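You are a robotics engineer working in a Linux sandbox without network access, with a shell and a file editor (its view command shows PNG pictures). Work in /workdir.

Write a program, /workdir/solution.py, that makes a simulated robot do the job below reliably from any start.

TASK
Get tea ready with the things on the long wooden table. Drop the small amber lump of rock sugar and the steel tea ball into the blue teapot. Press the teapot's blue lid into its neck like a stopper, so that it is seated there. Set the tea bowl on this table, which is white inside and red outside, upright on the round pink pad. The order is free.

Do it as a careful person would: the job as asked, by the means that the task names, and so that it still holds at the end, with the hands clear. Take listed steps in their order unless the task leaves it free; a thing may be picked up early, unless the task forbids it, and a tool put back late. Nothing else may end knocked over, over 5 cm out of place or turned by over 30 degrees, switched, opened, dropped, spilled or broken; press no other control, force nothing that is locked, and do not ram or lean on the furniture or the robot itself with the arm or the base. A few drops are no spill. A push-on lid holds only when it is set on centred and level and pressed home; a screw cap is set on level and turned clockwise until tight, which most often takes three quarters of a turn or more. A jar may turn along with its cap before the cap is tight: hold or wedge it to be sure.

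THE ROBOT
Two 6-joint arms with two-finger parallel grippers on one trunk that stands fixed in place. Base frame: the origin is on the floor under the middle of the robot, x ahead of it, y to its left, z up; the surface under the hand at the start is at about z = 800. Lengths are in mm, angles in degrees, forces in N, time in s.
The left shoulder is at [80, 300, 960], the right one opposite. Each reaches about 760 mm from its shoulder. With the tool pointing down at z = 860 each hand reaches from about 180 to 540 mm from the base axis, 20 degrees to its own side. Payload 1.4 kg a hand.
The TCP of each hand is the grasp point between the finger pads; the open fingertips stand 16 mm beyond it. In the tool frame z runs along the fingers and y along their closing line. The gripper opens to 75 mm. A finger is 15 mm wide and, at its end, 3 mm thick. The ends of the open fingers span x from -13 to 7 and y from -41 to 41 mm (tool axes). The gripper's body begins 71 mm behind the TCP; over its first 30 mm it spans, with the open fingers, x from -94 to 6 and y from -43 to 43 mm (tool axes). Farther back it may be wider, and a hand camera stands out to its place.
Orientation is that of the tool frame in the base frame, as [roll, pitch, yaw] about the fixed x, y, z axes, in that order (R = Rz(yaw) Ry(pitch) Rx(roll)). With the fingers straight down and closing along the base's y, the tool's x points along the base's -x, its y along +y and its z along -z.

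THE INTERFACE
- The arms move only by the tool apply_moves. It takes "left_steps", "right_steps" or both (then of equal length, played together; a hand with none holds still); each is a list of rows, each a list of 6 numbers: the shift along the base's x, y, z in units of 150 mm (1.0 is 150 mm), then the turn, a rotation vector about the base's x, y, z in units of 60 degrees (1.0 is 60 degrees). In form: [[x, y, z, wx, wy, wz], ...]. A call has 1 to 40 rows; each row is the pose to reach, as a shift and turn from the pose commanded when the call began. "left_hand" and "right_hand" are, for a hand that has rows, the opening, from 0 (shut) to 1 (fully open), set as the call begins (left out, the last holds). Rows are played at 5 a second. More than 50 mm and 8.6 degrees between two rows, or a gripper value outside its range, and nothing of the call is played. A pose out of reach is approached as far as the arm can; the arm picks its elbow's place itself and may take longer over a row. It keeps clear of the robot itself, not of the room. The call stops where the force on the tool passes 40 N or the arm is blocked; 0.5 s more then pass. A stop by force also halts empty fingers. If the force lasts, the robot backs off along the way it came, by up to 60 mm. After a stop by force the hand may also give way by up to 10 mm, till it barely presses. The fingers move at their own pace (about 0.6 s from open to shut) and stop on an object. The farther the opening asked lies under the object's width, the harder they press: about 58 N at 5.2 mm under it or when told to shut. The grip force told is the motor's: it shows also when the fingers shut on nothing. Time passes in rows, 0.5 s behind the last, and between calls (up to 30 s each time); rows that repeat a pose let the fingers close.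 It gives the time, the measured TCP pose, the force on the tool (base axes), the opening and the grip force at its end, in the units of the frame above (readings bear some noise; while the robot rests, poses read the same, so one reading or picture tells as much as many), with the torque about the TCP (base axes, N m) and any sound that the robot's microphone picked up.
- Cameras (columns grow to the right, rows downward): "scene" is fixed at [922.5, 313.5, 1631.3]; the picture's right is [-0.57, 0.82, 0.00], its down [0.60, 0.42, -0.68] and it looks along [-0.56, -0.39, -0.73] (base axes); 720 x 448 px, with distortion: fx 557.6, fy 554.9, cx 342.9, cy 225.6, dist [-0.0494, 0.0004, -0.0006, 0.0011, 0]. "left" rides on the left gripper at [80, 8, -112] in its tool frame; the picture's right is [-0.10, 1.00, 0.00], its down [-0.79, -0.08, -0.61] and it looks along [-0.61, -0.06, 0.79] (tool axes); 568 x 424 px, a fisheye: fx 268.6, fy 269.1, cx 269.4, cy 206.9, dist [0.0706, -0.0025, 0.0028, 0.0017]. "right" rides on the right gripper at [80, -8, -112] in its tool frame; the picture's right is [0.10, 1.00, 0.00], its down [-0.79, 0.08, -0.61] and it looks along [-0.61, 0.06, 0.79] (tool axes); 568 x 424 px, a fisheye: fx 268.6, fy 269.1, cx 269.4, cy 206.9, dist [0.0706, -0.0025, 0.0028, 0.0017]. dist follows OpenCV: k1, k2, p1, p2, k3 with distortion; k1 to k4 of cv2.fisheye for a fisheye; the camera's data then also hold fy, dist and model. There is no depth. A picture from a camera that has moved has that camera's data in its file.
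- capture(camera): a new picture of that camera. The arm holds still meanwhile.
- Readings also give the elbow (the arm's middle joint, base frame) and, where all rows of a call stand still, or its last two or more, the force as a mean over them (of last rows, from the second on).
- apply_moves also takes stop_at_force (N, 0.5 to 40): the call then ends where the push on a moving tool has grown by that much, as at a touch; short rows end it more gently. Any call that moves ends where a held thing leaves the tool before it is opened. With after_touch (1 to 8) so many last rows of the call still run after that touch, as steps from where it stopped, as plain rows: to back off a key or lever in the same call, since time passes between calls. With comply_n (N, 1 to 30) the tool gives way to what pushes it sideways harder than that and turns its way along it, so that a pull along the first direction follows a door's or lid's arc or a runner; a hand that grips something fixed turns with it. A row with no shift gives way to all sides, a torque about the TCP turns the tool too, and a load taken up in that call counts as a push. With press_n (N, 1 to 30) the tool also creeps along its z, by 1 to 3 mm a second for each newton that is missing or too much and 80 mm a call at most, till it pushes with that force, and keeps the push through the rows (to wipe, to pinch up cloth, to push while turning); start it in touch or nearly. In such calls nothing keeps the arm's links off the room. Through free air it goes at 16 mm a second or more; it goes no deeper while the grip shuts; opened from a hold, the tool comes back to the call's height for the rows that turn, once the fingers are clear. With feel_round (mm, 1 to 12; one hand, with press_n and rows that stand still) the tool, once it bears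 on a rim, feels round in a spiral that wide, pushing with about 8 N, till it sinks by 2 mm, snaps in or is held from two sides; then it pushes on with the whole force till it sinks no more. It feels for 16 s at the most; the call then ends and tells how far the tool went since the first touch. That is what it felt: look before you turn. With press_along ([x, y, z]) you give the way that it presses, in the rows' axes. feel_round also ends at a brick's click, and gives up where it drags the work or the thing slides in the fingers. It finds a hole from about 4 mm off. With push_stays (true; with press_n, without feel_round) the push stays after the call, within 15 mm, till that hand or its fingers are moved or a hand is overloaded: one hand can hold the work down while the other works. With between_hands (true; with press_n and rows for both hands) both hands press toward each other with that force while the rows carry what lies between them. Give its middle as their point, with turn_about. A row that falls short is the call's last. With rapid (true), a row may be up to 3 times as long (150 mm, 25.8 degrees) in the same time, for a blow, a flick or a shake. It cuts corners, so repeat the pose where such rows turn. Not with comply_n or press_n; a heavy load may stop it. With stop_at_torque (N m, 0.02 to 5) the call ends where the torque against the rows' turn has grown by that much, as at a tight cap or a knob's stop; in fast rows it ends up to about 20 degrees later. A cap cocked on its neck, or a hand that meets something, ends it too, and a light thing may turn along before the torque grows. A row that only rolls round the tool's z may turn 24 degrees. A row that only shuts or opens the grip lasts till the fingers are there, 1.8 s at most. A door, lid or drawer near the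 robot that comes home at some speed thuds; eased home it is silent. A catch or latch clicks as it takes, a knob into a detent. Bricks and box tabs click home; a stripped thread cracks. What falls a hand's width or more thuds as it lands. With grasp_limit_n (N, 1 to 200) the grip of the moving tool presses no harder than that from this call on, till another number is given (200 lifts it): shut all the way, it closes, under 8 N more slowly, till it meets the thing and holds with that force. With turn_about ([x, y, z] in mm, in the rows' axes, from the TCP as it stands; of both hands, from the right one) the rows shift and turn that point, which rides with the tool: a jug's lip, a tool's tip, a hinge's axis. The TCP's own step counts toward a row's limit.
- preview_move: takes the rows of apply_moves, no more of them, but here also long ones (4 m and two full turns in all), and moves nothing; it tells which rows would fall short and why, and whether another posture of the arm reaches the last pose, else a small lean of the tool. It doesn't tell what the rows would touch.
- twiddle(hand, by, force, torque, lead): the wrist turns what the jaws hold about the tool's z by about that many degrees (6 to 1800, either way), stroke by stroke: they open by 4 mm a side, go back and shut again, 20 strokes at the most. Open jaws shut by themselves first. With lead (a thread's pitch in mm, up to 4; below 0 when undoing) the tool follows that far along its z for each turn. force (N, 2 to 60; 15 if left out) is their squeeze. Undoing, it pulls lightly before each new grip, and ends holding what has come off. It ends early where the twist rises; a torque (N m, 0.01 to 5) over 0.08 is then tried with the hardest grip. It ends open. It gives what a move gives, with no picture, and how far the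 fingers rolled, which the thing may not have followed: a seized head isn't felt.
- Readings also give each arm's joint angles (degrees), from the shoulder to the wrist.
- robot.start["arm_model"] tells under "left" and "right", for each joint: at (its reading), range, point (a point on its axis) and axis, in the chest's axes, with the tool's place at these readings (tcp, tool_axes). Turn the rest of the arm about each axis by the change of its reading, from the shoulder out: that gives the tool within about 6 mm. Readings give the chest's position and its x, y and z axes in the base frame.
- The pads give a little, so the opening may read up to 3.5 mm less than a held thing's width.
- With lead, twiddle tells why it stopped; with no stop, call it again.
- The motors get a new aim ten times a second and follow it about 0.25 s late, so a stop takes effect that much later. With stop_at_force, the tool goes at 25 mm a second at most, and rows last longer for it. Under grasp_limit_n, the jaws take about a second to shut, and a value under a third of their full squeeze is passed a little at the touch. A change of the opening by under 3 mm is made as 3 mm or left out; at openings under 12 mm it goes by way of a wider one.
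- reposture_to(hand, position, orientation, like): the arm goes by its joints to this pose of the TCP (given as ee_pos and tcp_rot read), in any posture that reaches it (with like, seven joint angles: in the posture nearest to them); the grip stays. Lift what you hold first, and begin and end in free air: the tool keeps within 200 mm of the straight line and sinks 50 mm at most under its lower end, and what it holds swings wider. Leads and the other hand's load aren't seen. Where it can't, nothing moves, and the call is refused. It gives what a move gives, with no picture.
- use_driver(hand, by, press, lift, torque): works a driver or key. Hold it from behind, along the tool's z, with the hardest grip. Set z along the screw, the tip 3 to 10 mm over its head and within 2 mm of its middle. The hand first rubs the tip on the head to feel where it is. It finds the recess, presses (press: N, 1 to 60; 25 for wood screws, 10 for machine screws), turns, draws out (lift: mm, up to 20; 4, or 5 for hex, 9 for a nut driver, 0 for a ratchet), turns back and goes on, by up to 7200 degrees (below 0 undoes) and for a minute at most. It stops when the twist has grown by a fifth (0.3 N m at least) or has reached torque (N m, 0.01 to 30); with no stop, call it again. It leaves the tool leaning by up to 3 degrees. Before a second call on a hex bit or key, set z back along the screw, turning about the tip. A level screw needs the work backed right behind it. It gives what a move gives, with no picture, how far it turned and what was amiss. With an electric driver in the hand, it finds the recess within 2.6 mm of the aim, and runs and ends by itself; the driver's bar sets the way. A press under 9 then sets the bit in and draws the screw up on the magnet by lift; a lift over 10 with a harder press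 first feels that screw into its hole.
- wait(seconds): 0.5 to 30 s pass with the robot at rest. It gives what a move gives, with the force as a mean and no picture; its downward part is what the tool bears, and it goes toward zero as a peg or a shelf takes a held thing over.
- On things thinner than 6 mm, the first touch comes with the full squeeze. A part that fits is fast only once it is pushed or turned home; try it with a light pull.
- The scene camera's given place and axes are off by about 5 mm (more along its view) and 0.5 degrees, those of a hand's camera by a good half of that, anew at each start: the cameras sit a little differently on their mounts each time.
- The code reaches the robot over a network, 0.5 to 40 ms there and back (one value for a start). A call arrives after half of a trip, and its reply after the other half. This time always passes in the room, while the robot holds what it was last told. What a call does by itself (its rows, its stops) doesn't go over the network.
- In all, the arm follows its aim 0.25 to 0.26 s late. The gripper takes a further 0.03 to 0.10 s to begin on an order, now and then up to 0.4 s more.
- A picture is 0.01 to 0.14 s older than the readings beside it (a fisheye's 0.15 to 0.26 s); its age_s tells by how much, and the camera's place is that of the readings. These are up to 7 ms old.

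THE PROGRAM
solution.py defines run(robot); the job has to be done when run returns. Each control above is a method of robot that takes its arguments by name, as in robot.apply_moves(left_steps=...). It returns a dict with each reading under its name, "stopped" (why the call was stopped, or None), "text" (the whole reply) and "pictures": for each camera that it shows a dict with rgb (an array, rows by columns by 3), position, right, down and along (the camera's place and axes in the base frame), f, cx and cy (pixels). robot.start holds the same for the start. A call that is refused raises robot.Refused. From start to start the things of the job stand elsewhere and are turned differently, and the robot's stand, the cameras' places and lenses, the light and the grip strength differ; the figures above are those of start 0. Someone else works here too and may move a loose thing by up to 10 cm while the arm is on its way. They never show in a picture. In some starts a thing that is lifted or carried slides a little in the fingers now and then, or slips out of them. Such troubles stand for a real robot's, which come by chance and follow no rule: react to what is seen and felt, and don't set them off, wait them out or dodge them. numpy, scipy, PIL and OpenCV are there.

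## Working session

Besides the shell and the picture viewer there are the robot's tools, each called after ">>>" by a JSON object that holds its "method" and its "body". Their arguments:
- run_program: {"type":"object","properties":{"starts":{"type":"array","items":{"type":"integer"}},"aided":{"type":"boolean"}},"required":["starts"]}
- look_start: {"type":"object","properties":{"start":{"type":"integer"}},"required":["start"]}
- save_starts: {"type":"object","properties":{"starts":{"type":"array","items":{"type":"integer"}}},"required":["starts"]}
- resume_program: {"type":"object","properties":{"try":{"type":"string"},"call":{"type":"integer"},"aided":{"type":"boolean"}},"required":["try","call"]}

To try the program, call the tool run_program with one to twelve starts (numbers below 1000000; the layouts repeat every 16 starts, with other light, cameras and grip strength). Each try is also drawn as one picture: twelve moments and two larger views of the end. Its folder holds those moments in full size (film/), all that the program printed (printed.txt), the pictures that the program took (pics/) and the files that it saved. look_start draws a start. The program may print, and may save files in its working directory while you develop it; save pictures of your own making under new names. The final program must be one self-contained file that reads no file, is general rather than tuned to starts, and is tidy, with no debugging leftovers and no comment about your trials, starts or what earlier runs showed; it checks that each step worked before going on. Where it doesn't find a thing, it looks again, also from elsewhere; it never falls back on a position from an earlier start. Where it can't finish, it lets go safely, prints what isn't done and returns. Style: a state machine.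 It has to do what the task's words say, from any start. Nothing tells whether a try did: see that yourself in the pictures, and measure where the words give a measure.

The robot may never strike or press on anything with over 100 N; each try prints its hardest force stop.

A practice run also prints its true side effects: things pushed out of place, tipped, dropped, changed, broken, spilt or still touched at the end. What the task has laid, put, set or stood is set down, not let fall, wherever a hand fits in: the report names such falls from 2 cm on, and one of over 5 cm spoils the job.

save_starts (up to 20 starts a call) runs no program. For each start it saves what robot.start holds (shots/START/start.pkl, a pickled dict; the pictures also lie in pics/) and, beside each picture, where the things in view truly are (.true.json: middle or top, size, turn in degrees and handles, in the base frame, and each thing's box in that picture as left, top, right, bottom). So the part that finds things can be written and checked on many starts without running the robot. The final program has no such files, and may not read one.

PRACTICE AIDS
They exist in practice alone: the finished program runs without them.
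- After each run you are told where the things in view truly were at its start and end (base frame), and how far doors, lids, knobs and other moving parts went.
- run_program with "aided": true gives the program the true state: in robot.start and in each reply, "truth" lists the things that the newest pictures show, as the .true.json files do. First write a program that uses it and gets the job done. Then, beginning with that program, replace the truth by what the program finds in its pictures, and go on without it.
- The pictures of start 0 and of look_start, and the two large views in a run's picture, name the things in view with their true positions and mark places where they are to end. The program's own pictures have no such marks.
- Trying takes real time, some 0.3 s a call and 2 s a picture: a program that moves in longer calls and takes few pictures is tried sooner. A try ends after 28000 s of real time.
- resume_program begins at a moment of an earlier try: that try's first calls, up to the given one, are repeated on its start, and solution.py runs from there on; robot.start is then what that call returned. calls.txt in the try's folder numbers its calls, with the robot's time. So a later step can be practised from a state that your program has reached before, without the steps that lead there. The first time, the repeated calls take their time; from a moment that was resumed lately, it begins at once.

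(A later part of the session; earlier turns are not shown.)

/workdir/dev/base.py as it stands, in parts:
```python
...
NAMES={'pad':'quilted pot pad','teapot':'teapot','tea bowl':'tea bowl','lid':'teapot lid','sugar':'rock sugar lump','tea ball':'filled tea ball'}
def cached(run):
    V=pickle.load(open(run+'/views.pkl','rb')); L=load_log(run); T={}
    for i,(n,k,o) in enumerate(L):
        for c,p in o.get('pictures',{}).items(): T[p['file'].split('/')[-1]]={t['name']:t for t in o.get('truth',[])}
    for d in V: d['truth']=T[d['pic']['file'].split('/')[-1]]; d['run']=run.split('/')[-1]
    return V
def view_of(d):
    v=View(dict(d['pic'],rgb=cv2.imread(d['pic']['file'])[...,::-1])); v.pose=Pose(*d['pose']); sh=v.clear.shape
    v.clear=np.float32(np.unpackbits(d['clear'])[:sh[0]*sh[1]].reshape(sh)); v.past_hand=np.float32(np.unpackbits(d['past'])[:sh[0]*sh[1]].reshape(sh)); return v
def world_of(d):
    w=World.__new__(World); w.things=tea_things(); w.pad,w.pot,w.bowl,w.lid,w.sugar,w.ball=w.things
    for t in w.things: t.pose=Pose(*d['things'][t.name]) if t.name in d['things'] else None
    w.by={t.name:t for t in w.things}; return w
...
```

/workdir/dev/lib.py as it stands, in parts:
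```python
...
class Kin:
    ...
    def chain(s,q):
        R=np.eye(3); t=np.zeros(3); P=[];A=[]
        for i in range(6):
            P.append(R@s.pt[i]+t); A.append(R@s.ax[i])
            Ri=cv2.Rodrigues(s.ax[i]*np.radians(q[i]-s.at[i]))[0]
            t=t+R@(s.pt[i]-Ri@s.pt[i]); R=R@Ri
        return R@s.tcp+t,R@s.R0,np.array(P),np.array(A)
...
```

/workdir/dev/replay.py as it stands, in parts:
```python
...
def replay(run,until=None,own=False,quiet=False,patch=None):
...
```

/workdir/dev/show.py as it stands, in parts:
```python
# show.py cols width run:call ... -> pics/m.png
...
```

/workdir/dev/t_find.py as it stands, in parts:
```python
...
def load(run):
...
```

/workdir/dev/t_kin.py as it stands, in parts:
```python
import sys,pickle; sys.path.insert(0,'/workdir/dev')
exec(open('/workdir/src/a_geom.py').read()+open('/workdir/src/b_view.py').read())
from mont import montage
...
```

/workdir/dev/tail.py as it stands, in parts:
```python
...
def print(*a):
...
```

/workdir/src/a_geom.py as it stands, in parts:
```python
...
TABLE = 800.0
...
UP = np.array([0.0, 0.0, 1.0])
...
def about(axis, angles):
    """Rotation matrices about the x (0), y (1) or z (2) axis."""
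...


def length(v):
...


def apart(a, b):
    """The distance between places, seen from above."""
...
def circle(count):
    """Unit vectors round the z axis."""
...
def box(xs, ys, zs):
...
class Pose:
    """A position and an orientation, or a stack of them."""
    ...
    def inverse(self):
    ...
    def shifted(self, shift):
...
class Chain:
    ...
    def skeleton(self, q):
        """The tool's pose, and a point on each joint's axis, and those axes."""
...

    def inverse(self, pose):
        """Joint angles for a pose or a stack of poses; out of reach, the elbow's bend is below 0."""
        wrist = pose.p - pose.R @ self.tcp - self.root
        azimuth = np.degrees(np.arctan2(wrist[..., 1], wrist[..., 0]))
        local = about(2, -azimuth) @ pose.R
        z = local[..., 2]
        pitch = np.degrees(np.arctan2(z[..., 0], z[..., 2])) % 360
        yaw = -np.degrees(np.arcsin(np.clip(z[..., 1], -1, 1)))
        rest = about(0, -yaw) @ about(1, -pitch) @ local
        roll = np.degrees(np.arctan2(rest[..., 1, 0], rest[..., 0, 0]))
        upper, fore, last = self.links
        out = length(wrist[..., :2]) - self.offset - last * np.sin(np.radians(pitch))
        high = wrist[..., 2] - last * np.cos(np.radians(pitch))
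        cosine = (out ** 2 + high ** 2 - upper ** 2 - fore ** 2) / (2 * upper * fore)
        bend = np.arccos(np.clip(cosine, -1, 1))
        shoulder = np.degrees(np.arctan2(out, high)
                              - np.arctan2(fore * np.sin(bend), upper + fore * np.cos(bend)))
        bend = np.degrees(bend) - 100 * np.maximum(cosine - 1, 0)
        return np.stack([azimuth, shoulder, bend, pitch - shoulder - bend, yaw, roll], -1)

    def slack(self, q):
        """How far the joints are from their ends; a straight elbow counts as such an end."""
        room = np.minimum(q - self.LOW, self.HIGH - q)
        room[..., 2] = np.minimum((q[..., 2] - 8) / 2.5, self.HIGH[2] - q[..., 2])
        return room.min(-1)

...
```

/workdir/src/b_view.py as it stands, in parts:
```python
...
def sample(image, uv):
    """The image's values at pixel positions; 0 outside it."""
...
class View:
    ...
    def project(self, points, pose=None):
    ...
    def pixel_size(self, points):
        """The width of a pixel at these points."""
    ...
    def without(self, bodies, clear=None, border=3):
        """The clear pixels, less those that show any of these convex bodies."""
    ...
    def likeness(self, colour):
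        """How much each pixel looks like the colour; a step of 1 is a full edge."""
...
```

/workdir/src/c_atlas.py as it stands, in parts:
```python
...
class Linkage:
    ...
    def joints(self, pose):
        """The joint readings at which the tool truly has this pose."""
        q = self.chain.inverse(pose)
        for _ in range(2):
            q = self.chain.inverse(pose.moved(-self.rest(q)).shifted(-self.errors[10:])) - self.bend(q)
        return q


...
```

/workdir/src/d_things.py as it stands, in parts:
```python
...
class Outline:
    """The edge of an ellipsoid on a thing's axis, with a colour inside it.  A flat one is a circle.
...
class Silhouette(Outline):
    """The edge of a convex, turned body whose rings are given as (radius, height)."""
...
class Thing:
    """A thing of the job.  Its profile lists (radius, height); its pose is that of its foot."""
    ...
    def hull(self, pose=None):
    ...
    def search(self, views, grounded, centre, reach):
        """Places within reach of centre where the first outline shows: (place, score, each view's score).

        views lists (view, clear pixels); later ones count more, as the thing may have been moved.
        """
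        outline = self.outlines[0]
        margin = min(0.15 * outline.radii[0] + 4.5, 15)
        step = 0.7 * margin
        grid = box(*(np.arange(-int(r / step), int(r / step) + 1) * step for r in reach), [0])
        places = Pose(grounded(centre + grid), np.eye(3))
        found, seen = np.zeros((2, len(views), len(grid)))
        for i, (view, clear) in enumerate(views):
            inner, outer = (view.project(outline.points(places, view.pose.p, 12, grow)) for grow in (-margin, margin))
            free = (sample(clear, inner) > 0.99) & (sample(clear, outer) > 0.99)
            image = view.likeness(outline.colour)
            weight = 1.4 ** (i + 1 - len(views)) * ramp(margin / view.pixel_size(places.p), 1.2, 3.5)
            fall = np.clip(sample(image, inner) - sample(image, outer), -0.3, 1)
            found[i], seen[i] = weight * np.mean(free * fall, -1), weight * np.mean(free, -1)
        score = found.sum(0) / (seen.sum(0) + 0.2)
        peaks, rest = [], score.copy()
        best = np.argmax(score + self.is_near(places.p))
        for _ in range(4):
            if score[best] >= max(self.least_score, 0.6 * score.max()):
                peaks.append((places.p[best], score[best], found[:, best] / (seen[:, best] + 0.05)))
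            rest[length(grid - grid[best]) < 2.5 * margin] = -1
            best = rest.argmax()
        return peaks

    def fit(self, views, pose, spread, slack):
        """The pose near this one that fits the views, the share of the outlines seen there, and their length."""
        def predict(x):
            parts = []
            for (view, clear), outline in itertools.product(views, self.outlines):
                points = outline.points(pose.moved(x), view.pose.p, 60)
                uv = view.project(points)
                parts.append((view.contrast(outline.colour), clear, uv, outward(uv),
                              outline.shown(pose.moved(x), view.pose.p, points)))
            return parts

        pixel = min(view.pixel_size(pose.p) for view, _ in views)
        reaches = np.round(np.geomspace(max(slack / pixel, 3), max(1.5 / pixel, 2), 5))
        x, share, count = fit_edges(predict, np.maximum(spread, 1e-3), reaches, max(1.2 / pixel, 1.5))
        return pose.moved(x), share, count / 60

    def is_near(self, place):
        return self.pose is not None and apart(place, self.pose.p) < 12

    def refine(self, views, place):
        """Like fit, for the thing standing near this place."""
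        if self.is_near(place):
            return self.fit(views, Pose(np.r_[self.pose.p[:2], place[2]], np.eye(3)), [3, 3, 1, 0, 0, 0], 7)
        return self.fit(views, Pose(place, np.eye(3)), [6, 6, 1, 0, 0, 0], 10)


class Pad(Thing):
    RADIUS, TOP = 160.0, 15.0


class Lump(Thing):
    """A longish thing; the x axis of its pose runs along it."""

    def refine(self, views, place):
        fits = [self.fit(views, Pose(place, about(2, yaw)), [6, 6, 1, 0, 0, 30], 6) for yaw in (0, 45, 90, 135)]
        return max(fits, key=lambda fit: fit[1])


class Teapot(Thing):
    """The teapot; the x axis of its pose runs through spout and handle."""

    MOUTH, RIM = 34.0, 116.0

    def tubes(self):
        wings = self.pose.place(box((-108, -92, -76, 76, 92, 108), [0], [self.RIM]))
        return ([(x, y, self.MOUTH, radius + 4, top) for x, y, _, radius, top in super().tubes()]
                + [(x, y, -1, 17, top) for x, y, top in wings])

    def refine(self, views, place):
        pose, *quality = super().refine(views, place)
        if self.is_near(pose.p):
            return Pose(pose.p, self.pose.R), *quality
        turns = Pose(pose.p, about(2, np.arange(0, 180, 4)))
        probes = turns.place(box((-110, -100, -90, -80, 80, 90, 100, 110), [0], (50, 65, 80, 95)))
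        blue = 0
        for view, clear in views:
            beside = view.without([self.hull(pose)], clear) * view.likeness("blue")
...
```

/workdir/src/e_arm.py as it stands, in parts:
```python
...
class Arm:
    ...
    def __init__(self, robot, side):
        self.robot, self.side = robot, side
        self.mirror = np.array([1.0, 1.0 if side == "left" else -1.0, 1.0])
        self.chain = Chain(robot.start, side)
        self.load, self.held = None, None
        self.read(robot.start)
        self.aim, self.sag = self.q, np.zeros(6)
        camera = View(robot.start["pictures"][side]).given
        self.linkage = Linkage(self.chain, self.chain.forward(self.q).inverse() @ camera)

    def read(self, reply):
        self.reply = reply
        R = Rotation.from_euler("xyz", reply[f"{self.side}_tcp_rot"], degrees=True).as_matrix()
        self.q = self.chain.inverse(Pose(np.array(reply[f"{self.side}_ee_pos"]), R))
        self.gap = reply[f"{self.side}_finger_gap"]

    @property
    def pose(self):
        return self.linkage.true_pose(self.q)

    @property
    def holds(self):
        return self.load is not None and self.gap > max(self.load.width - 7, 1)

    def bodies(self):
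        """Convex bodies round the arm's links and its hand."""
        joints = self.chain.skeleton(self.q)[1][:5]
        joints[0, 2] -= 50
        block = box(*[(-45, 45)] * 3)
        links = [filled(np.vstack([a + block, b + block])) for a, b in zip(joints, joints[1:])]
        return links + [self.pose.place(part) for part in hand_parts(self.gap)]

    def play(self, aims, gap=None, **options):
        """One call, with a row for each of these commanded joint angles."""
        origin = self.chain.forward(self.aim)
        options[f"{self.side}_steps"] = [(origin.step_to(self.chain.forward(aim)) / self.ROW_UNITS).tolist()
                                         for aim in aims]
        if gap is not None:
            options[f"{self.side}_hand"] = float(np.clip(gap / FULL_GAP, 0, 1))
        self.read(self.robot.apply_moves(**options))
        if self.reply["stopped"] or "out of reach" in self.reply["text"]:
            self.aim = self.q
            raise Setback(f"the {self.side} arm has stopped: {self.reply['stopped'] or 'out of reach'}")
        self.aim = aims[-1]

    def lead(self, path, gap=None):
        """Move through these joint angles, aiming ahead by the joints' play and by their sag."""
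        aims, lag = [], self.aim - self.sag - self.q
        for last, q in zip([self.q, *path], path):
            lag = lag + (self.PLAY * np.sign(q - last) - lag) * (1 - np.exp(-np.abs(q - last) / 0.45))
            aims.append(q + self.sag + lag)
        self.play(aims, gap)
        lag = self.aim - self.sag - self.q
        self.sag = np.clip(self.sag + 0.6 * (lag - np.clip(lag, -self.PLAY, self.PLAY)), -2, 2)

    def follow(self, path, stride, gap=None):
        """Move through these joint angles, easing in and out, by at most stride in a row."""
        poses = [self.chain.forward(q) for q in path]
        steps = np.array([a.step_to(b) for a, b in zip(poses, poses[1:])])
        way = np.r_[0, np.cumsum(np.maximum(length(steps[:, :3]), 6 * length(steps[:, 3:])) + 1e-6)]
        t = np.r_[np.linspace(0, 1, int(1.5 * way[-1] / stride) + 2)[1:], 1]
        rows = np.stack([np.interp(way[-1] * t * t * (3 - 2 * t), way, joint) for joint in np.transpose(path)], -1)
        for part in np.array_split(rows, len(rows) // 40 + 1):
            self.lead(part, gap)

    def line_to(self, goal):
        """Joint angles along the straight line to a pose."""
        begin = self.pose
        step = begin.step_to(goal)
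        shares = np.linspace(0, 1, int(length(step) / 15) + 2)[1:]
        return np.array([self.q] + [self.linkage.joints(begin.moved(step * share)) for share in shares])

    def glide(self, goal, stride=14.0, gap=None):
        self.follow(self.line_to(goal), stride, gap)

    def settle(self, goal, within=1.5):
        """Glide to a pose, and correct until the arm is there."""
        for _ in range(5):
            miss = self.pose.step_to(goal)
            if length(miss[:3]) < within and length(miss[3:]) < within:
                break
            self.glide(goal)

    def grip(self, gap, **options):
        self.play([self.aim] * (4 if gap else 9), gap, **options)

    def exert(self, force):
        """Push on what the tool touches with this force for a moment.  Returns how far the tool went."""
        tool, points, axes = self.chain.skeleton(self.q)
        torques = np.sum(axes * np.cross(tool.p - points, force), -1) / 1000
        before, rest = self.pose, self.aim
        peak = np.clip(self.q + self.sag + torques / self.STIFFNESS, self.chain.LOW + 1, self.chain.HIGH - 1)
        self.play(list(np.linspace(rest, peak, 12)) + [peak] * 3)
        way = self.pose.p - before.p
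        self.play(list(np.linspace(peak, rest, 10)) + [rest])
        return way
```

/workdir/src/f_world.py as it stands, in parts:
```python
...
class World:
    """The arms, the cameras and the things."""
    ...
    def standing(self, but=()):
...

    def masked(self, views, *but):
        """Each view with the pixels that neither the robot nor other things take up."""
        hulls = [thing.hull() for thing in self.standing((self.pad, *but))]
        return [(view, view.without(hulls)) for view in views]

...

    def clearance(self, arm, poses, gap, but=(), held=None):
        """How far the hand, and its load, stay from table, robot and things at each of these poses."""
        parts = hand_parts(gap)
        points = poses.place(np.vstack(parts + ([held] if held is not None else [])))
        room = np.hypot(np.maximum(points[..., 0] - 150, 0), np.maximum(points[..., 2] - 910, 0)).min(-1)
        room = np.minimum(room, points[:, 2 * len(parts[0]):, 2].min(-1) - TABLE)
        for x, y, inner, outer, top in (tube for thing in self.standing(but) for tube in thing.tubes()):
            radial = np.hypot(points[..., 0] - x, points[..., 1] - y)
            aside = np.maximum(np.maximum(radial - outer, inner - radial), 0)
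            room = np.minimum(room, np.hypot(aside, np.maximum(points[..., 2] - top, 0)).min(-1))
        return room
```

View /workdir/pics/m.png

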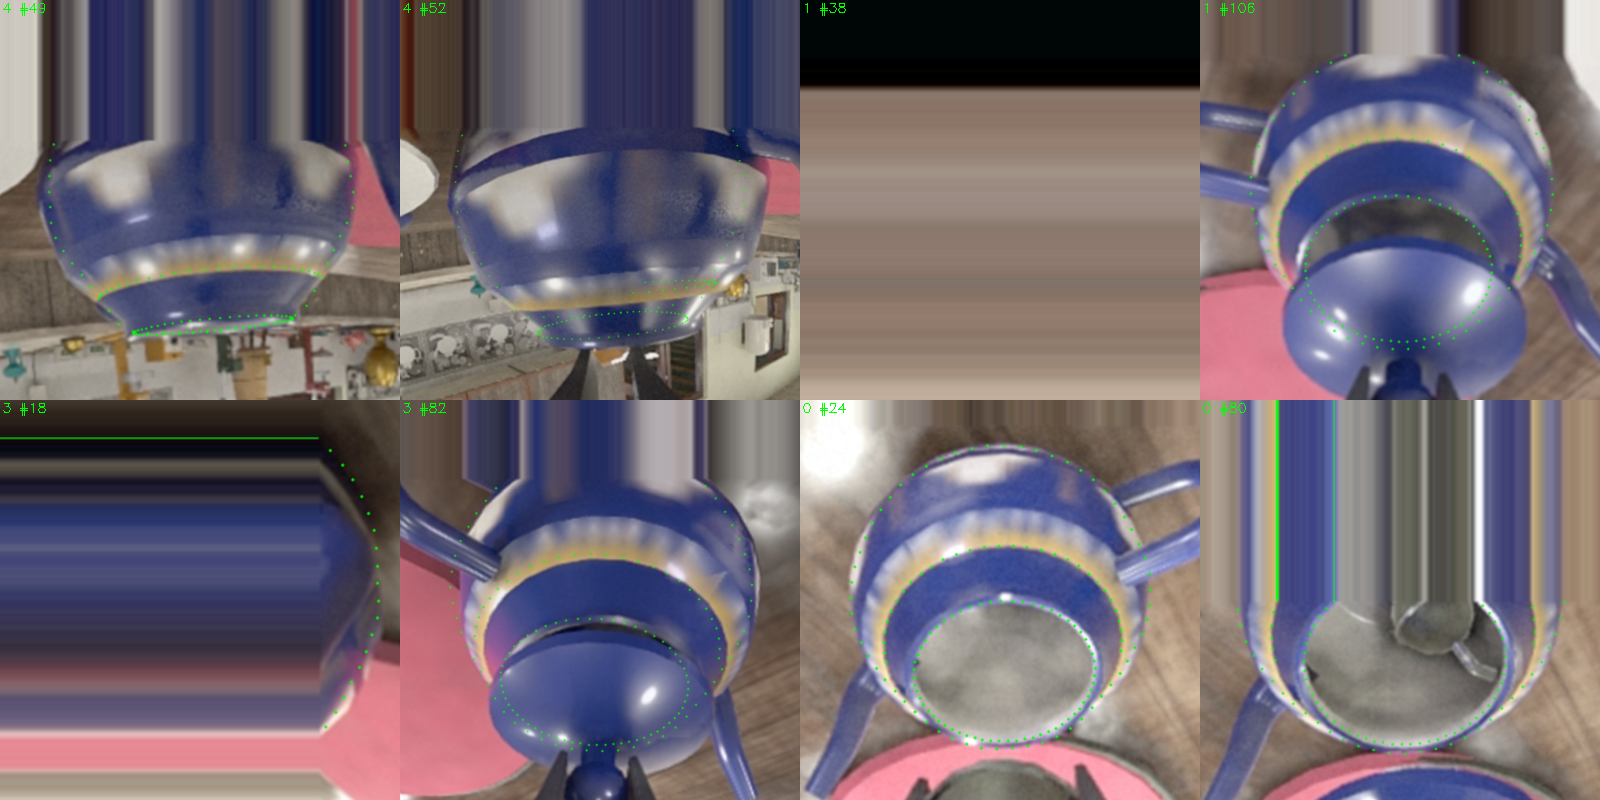

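```bash
cd /workdir
python3 - <<'EOF'
p='/workdir/src/a_geom.py'; s=open(p).read()
s=s.replace('''    def inverse(self, pose):
        """Joint angles for a pose or a stack of poses; out of reach, the elbow's bend is below 0."""''','''    def inverse(self, pose, least_bend=None):
        """Joint angles for a pose or a stack of poses.

        Out of reach the elbow's bend comes out below 0, or with least_bend the tool falls short.
        """''')
s=s.replace('''        bend = np.arccos(np.clip(cosine, -1, 1))
''','''        if least_bend:
            cosine = np.minimum(cosine, np.cos(np.radians(least_bend)))
        bend = np.arccos(np.clip(cosine, -1, 1))
''')
s=s.replace('''    def slack(self, q):''','''    def confined(self, q):
        return np.clip(q, self.LOW + 1, self.HIGH - 1)

    def slack(self, q):''')
open(p,'w').write(s)

p='/workdir/src/c_atlas.py'; s=open(p).read()
s=s.replace('''        """The joint readings at which the tool truly has this pose."""
        q = self.chain.inverse(pose)
        for _ in range(2):
            q = self.chain.inverse(pose.moved(-self.rest(q)).shifted(-self.errors[10:])) - self.bend(q)
        return q
''','''        """The joint readings at which the tool truly has this pose, or is as near to it as it gets."""
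        q = self.chain.inverse(pose, 12)
        for _ in range(2):
            q = self.chain.inverse(pose.moved(-self.rest(q)).shifted(-self.errors[10:]), 12) - self.bend(q)
        return self.chain.confined(q)
''')
open(p,'w').write(s)

p='/workdir/src/e_arm.py'; s=open(p).read()
s=s.replace("        self.aim, self.sag = self.q, np.zeros(6)\n","        self.aim = self.q\n")
old=s[s.index("    def lead(self"):s.index("    def follow(self")]
new='''    def lead(self, path, gap=None):
        """Move through these joint angles, aiming ahead by the joints' play.

        What the arm lags beyond that play is sag, and the next call makes up for it.
        """
        aims, lag = [], self.aim - self.q
        for last, q in zip([self.q, *path], path):
            lag = lag + (self.PLAY * np.sign(q - last) - lag) * (1 - np.exp(-np.abs(q - last) / 0.45))
            aims.append(q + lag)
        self.play(aims, gap)
        sag = self.aim - self.q - np.clip(self.aim - self.q, -self.PLAY, self.PLAY)
        self.aim = self.aim - sag + 0.4 * np.clip(sag, -0.6, 0.6)

'''
s=s.replace(old,new)
old=s[s.index("    def exert(self"):]
new='''    def exert(self, force):
        """Push on what the tool touches with this force for a moment.  Returns the force felt."""
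        tool, points, axes = self.chain.skeleton(self.q)
        torques = np.sum(axes * np.cross(tool.p - points, force), -1) / 1000
        rest, peak = self.aim, self.chain.confined(self.q + torques / self.STIFFNESS)
        self.play(list(np.linspace(rest, peak, 10)) + [peak])
        felt = np.array(self.reply[f"{self.side}_ft_force"])
        self.play(list(np.linspace(peak, rest, 9)[1:]) + [rest])
        return felt


'''
s=s.replace(old,new)
open(p,'w').write(s)

p='/workdir/src/d_things.py'; s=open(p).read()
old=s[s.index("        peaks, rest = [], score.copy()"):s.index("    def fit(self, views, pose")]
new='''        peaks, least = [], max(self.least_score, 0.6 * score.max())
        while len(peaks) < 4 and score.max() >= least:
            best = score.argmax()
            peaks.append((places.p[best], score[best], found[:, best] / (seen[:, best] + 0.05)))
            score[length(grid - grid[best]) < 2.5 * margin] = -1
        return peaks

'''
s=s.replace(old,new)
old=s[s.index("    def is_near(self"):]
new='''    def is_near(self, place):
        return self.pose is not None and apart(place, self.pose.p) < 12

    def refine(self, views, place, spread):
        """Like fit, for the thing standing upright near this place."""
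        return self.fit(views, Pose(place, np.eye(3)), [spread, spread, 1, 0, 0, 0], spread + 4)


class Pad(Thing):
    RADIUS, TOP = 160.0, 15.0


class Lump(Thing):
    """A longish thing; the x axis of its pose runs along it."""

    def refine(self, views, place, spread):
        fits = [self.fit(views, Pose(place, about(2, yaw)), [6, 6, 1, 0, 0, 30], 6) for yaw in (0, 45, 90, 135)]
        return max(fits, key=lambda fit: fit[1])


class Teapot(Thing):
    """The teapot; the x axis of its pose runs through spout and handle."""

    MOUTH, RIM, SEAT = 34.0, 116.0, 104.0

    @property
    def seat(self):
        """Where the foot of the seated lid is."""
        return self.pose.p + self.SEAT * UP

    def tubes(self):
        wings = self.pose.place(box((-108, -92, -76, 76, 92, 108), [0], [self.RIM]))
        return ([(x, y, self.MOUTH, radius + 4, top) for x, y, _, radius, top in super().tubes()]
                + [(x, y, -1, 17, top) for x, y, top in wings])

    def refine(self, views, place, spread):
        pose, *quality = super().refine(views, place, spread)
        if self.is_near(pose.p):
            return Pose(pose.p, self.pose.R), *quality
        turns = Pose(pose.p, about(2, np.arange(0, 180, 4)))
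        probes = turns.place(box((-110, -100, -90, -80, 80, 90, 100, 110), [0], (50, 65, 80, 95)))
        blue = 0
        for view, clear in views:
            beside = view.without([self.hull(pose)], clear) * view.likeness("blue")
            blue = blue + sample(beside, view.project(probes)).sum(-1)
        return Pose(pose.p, turns.R[np.argmax(blue)]), *quality

    def is_covered(self, view):
        """Whether its mouth looks blue in the view, as under the lid."""
        uv = view.project(self.pose.place(np.vstack([circle(12) * r + self.RIM * UP for r in (10, 17, 24)])))
        clear = sample(view.clear, uv) > 0.99
        return clear.sum() > 6 and sample(view.likeness("blue"), uv[clear]).mean() > 0.45


def tea_things():
    """The things, the large ones first."""
    belly = ((43, 1), (52, 12), (60, 25), (64.5, 40), (66, 55), (64.5, 70), (58, 85), (48, 100), (38.5, 116))
    ball = ((10.5, 0.5), (17.5, 13), (21.5, 20.5), (17.5, 29.5), (12, 35), (5, 38))
    return (Pad("pad", (Outline("pink", (160, 160, 3), 13),), ((167, 0), (167, 15)), 0.35),
            Teapot("teapot", (Silhouette("blue", (65, 65, 62), 56, rings=belly),
                              Outline("blue", (47.8, 47.8, 0.1), 100, slope=30),
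                              Outline("unblue", (34.6, 34.6, 0.1), 115.7, slope=89)),
                   ((48, 0), (67, 35), (67, 78), (54, 100), (40, 117)), 0.28),
            Thing("tea bowl", (Outline("white", (57, 57, 0.5), 52),), ((28, 0), (47, 25), (58, 53)), 0.45, 4, 35),
            Thing("lid", (Outline("blue", (41, 41, 3.5), 12.5),),
                  ((34, 0), (42, 9), (42, 17), (20, 25), (11, 54)), 0.45, 20, 60),
            Lump("sugar", (Outline("amber", (13.5, 9.2, 7.8), 8),), ((14, 0), (14, 16)), 0.3, 19, 7),
            Thing("tea ball", (Silhouette("steel", (21, 21, 19), 20, rings=ball),),
                  ((12, 0), (23, 20), (20, 36), (10, 64)), 0.32, 42, 20))


'''
s=s.replace(old,new)
open(p,'w').write(s)

p='/workdir/src/f_world.py'; s=open(p).read()
old=s[s.index("    def masked(self"):s.index("    def clearance(")]
new='''    @property
    def lid_is_on(self):
        return self.lid.pose is not None and self.lid.pose.p[2] > TABLE + Teapot.SEAT / 2

    def masked(self, views, thing):
        """Each view with the pixels that neither the robot nor other things take up."""
        under = self.pot if thing is self.lid and self.lid_is_on else None
        hulls = [other.hull() for other in self.standing((self.pad, thing, under))]
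        return [(view, view.without(hulls)) for view in views]

    def grounded(self, places, thing):
        """The places, moved to the height at which the thing would stand there."""
        places = np.array(places, float)
        places[..., 2] = TABLE
        if self.pad.pose is not None and thing is not self.pad:
            places[..., 2] += Pad.TOP * (apart(places, self.pad.pose.p) < Pad.RADIUS)
        if thing is self.lid and self.lid_is_on:
            places[..., 2] += Teapot.SEAT * (apart(places, self.pot.pose.p) < Teapot.MOUTH)
        return places

    def locate(self, thing, views, reach=None):
        """Find a thing, within reach of where it was or anywhere on the table.  True if it was found."""
        views, options = self.masked(views, thing), []
        if thing.pose is not None:
            pose, share, extent = thing.refine(views, self.grounded(thing.pose.p, thing), 3)
            if share > 0.28 and extent > 0.2:
                options.append((1.5 * share ** 2 * extent, pose))
        area = (thing.pose.p, (reach, reach)) if reach else (self.MIDDLE, self.EXTENT)
        for place, score, each in thing.search(views, lambda places: self.grounded(places, thing), *area):
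            pose, share, extent = thing.refine([view for view, own in zip(views, each) if own > 0.6 * score], place, 6)
            if share > 0.33 and extent > 0.3 * len(thing.outlines):
                options.append((share ** 2 * extent, pose))
        if options:
            thing.pose = max(options, key=lambda option: option[0])[1]
            if thing is self.pot and self.lid_is_on:
                self.lid.pose = Pose(self.pot.seat, np.eye(3))
        return bool(options)

    def is_gone(self, thing, view):
        """Whether the view shows the thing's place well, and the thing does not stand there."""
        if view.pixel_size(thing.pose.p) > 0.25 * thing.outlines[0].radii[0]:
            return False
        pose, share, extent = thing.refine(self.masked([view], thing), self.grounded(thing.pose.p, thing), 3)
        return extent > 0.4 * len(thing.outlines) and (share < 0.33 or not thing.is_near(pose.p))

    def refresh(self, view, but=()):
        """Follow things that have been moved.  True if there were any."""
        moved = False
        for thing in self.standing((*but, self.lid) if self.lid_is_on else but):
            before = thing.pose
            if self.is_gone(thing, view) and self.locate(thing, [view], 130):
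                moved |= not thing.is_near(before.p)
        return moved

    def measure_load(self, arm, view):
        """Find how the load lies in the hand, where it may have slid or swung.  True if it shows there."""
        fits = []
        for swing in (0, 14, -14, 28, -28):
            guess = arm.pose @ Pose(np.zeros(3), about(1, swing)) @ arm.held
            fits.append(arm.load.fit([(view, view.past_hand)], guess, [3, 3, 3, 5, 5, 0], 8))
            if fits[-1][1] > 0.45:
                break
        pose, share, extent = max(fits, key=lambda fit: fit[1])
        if share < 0.35 or extent < 0.25:
            return False
        arm.held = arm.pose.inverse() @ pose
        return True

'''
s=s.replace(old,new)
open(p,'w').write(s)
EOF
cat > dev/t_loc.py <<'EOF'
# known pose right / displaced: outcome of World.locate in single views
exec(open('/workdir/dev/base.py').read())
rng=np.random.default_rng(0); names=sys.argv[1].split(','); tot={}
for run in sorted(sum([glob.glob('/workdir/runs/'+a) for a in sys.argv[2:]],[])):
    V=cached(run); w0=world_of(V[7]); T0={}
    for d in V[:8]: T0.update(d['truth'])
    for d in V[7:]:
        for n in names:
            t=d['truth'].get(NAMES[n]); 
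            if t is None or w0.by[n].pose is None or NAMES[n] not in T0 or d['load']==n or n not in d['things']: continue
            subject=(d['todo']==n and not d['load']) or (n=='teapot' and d['load'] in('lid','sugar','tea ball')) or (n=='pad' and d['load']=='tea bowl')
            if not(subject or d['side']=='scene') or abs(t['centre'][2]-T0[NAMES[n]]['centre'][2])>20: continue
            ref=w0.by[n].pose.shifted((np.array(t['centre'])-T0[NAMES[n]]['centre'])*[1,1,0]); v=view_of(d)
            for mode in (0,1):
                w=world_of(d); th=w.by[n]; a=rng.uniform(0,6.3); th.pose=ref.shifted(mode*rng.uniform(18,100)*np.array([np.cos(a),np.sin(a),0])); p0=th.pose
                ok=w.locate(th,[v],130); e=apart(th.pose.p,ref.p)
                r='miss' if not ok else 'ok' if e<(14 if n=='pad' else 8) else 'stale' if apart(th.pose.p,p0.p)<12 else 'WRONG'
                k=(n,d['side']=='scene',mode); tot.setdefault(k,Counter())[r]+=1
                if r!='ok' and (mode==0 or r!='miss') and not(r=='miss' and d['side']=='scene'): print(d['run'],d['call'],d['side'],n,mode,r,'%.0f'%e)
for k in sorted(tot): print(k,dict(tot[k]))
EOF
(python3 dev/t_loc.py teapot '01[67]*' > /tmp/a.txt & python3 dev/t_loc.py 'tea ball,sugar,lid,tea bowl,pad' '01[67]*' > /tmp/b.txt; wait); cat /tmp/a.txt /tmp/b.txt
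```

```text
016_start3 91 right teapot 1 stale 67
017_start4 49 left teapot 1 WRONG 8
017_start4 52 left teapot 0 miss 0
017_start4 56 left teapot 1 WRONG 9
017_start4 60 left teapot 0 miss 0
017_start4 64 left teapot 1 WRONG 9
017_start4 67 left teapot 0 miss 0
('teapot', False, 0) {'ok': 107, 'miss': 3}
('teapot', False, 1) {'ok': 55, 'miss': 51, 'stale': 1, 'WRONG': 3}
('teapot', True, 0) {'ok': 64}
('teapot', True, 1) {'ok': 52, 'miss': 12}
016_start3 121 right pad 0 miss 0
017_start0 155 right pad 0 miss 0
017_start5 102 right pad 0 miss 0
017_start6 55 scene tea bowl 1 WRONG 20
017_start6 130 left pad 0 miss 0
017_start6 133 left pad 1 WRONG 15
017_start7 16 left tea ball 0 WRONG 12
017_start7 16 left tea ball 1 WRONG 13
017_start7 46 scene tea bowl 1 stale 88
017_start7 112 left pad 0 miss 0
('lid', False, 0) {'ok': 27}
('lid', False, 1) {'ok': 27}
('lid', True, 0) {'ok': 48}
('lid', True, 1) {'ok': 47, 'miss': 1}
('pad', False, 0) {'ok': 19, 'miss': 5}
('pad', False, 1) {'miss': 10, 'ok': 13, 'WRONG': 1}
('pad', True, 0) {'ok': 64}
('pad', True, 1) {'ok': 64}
('sugar', False, 0) {'ok': 24}
('sugar', False, 1) {'ok': 24}
('sugar', True, 0) {'ok': 29}
('sugar', True, 1) {'ok': 29}
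('tea ball', False, 0) {'ok': 29, 'WRONG': 1}
('tea ball', False, 1) {'ok': 29, 'WRONG': 1}
('tea ball', True, 0) {'ok': 12}
('tea ball', True, 1) {'ok': 12}
('tea bowl', False, 0) {'ok': 29}
('tea bowl', False, 1) {'ok': 29}
('tea bowl', True, 0) {'ok': 59, 'miss': 5}
('tea bowl', True, 1) {'ok': 57, 'miss': 5, 'WRONG': 1, 'stale': 1}
```

```bash
cd /workdir && wc -l src/* && cat dev/build.sh
```

```text
  222 src/a_geom.py
  141 src/b_view.py
  247 src/c_atlas.py
  178 src/d_things.py
  111 src/e_arm.py
  128 src/f_world.py
  132 src/g_plan.py
  219 src/h_machine.py
 1378 total
#!/bin/bash
cd /workdir; if [ "$1" = final ]; then cat src/[a-z]_*.py > solution.py; else cat src/[a-z]_*.py dev/tail.py > solution.py; fi; python3 -m py_compile solution.py && wc -l solution.py
```

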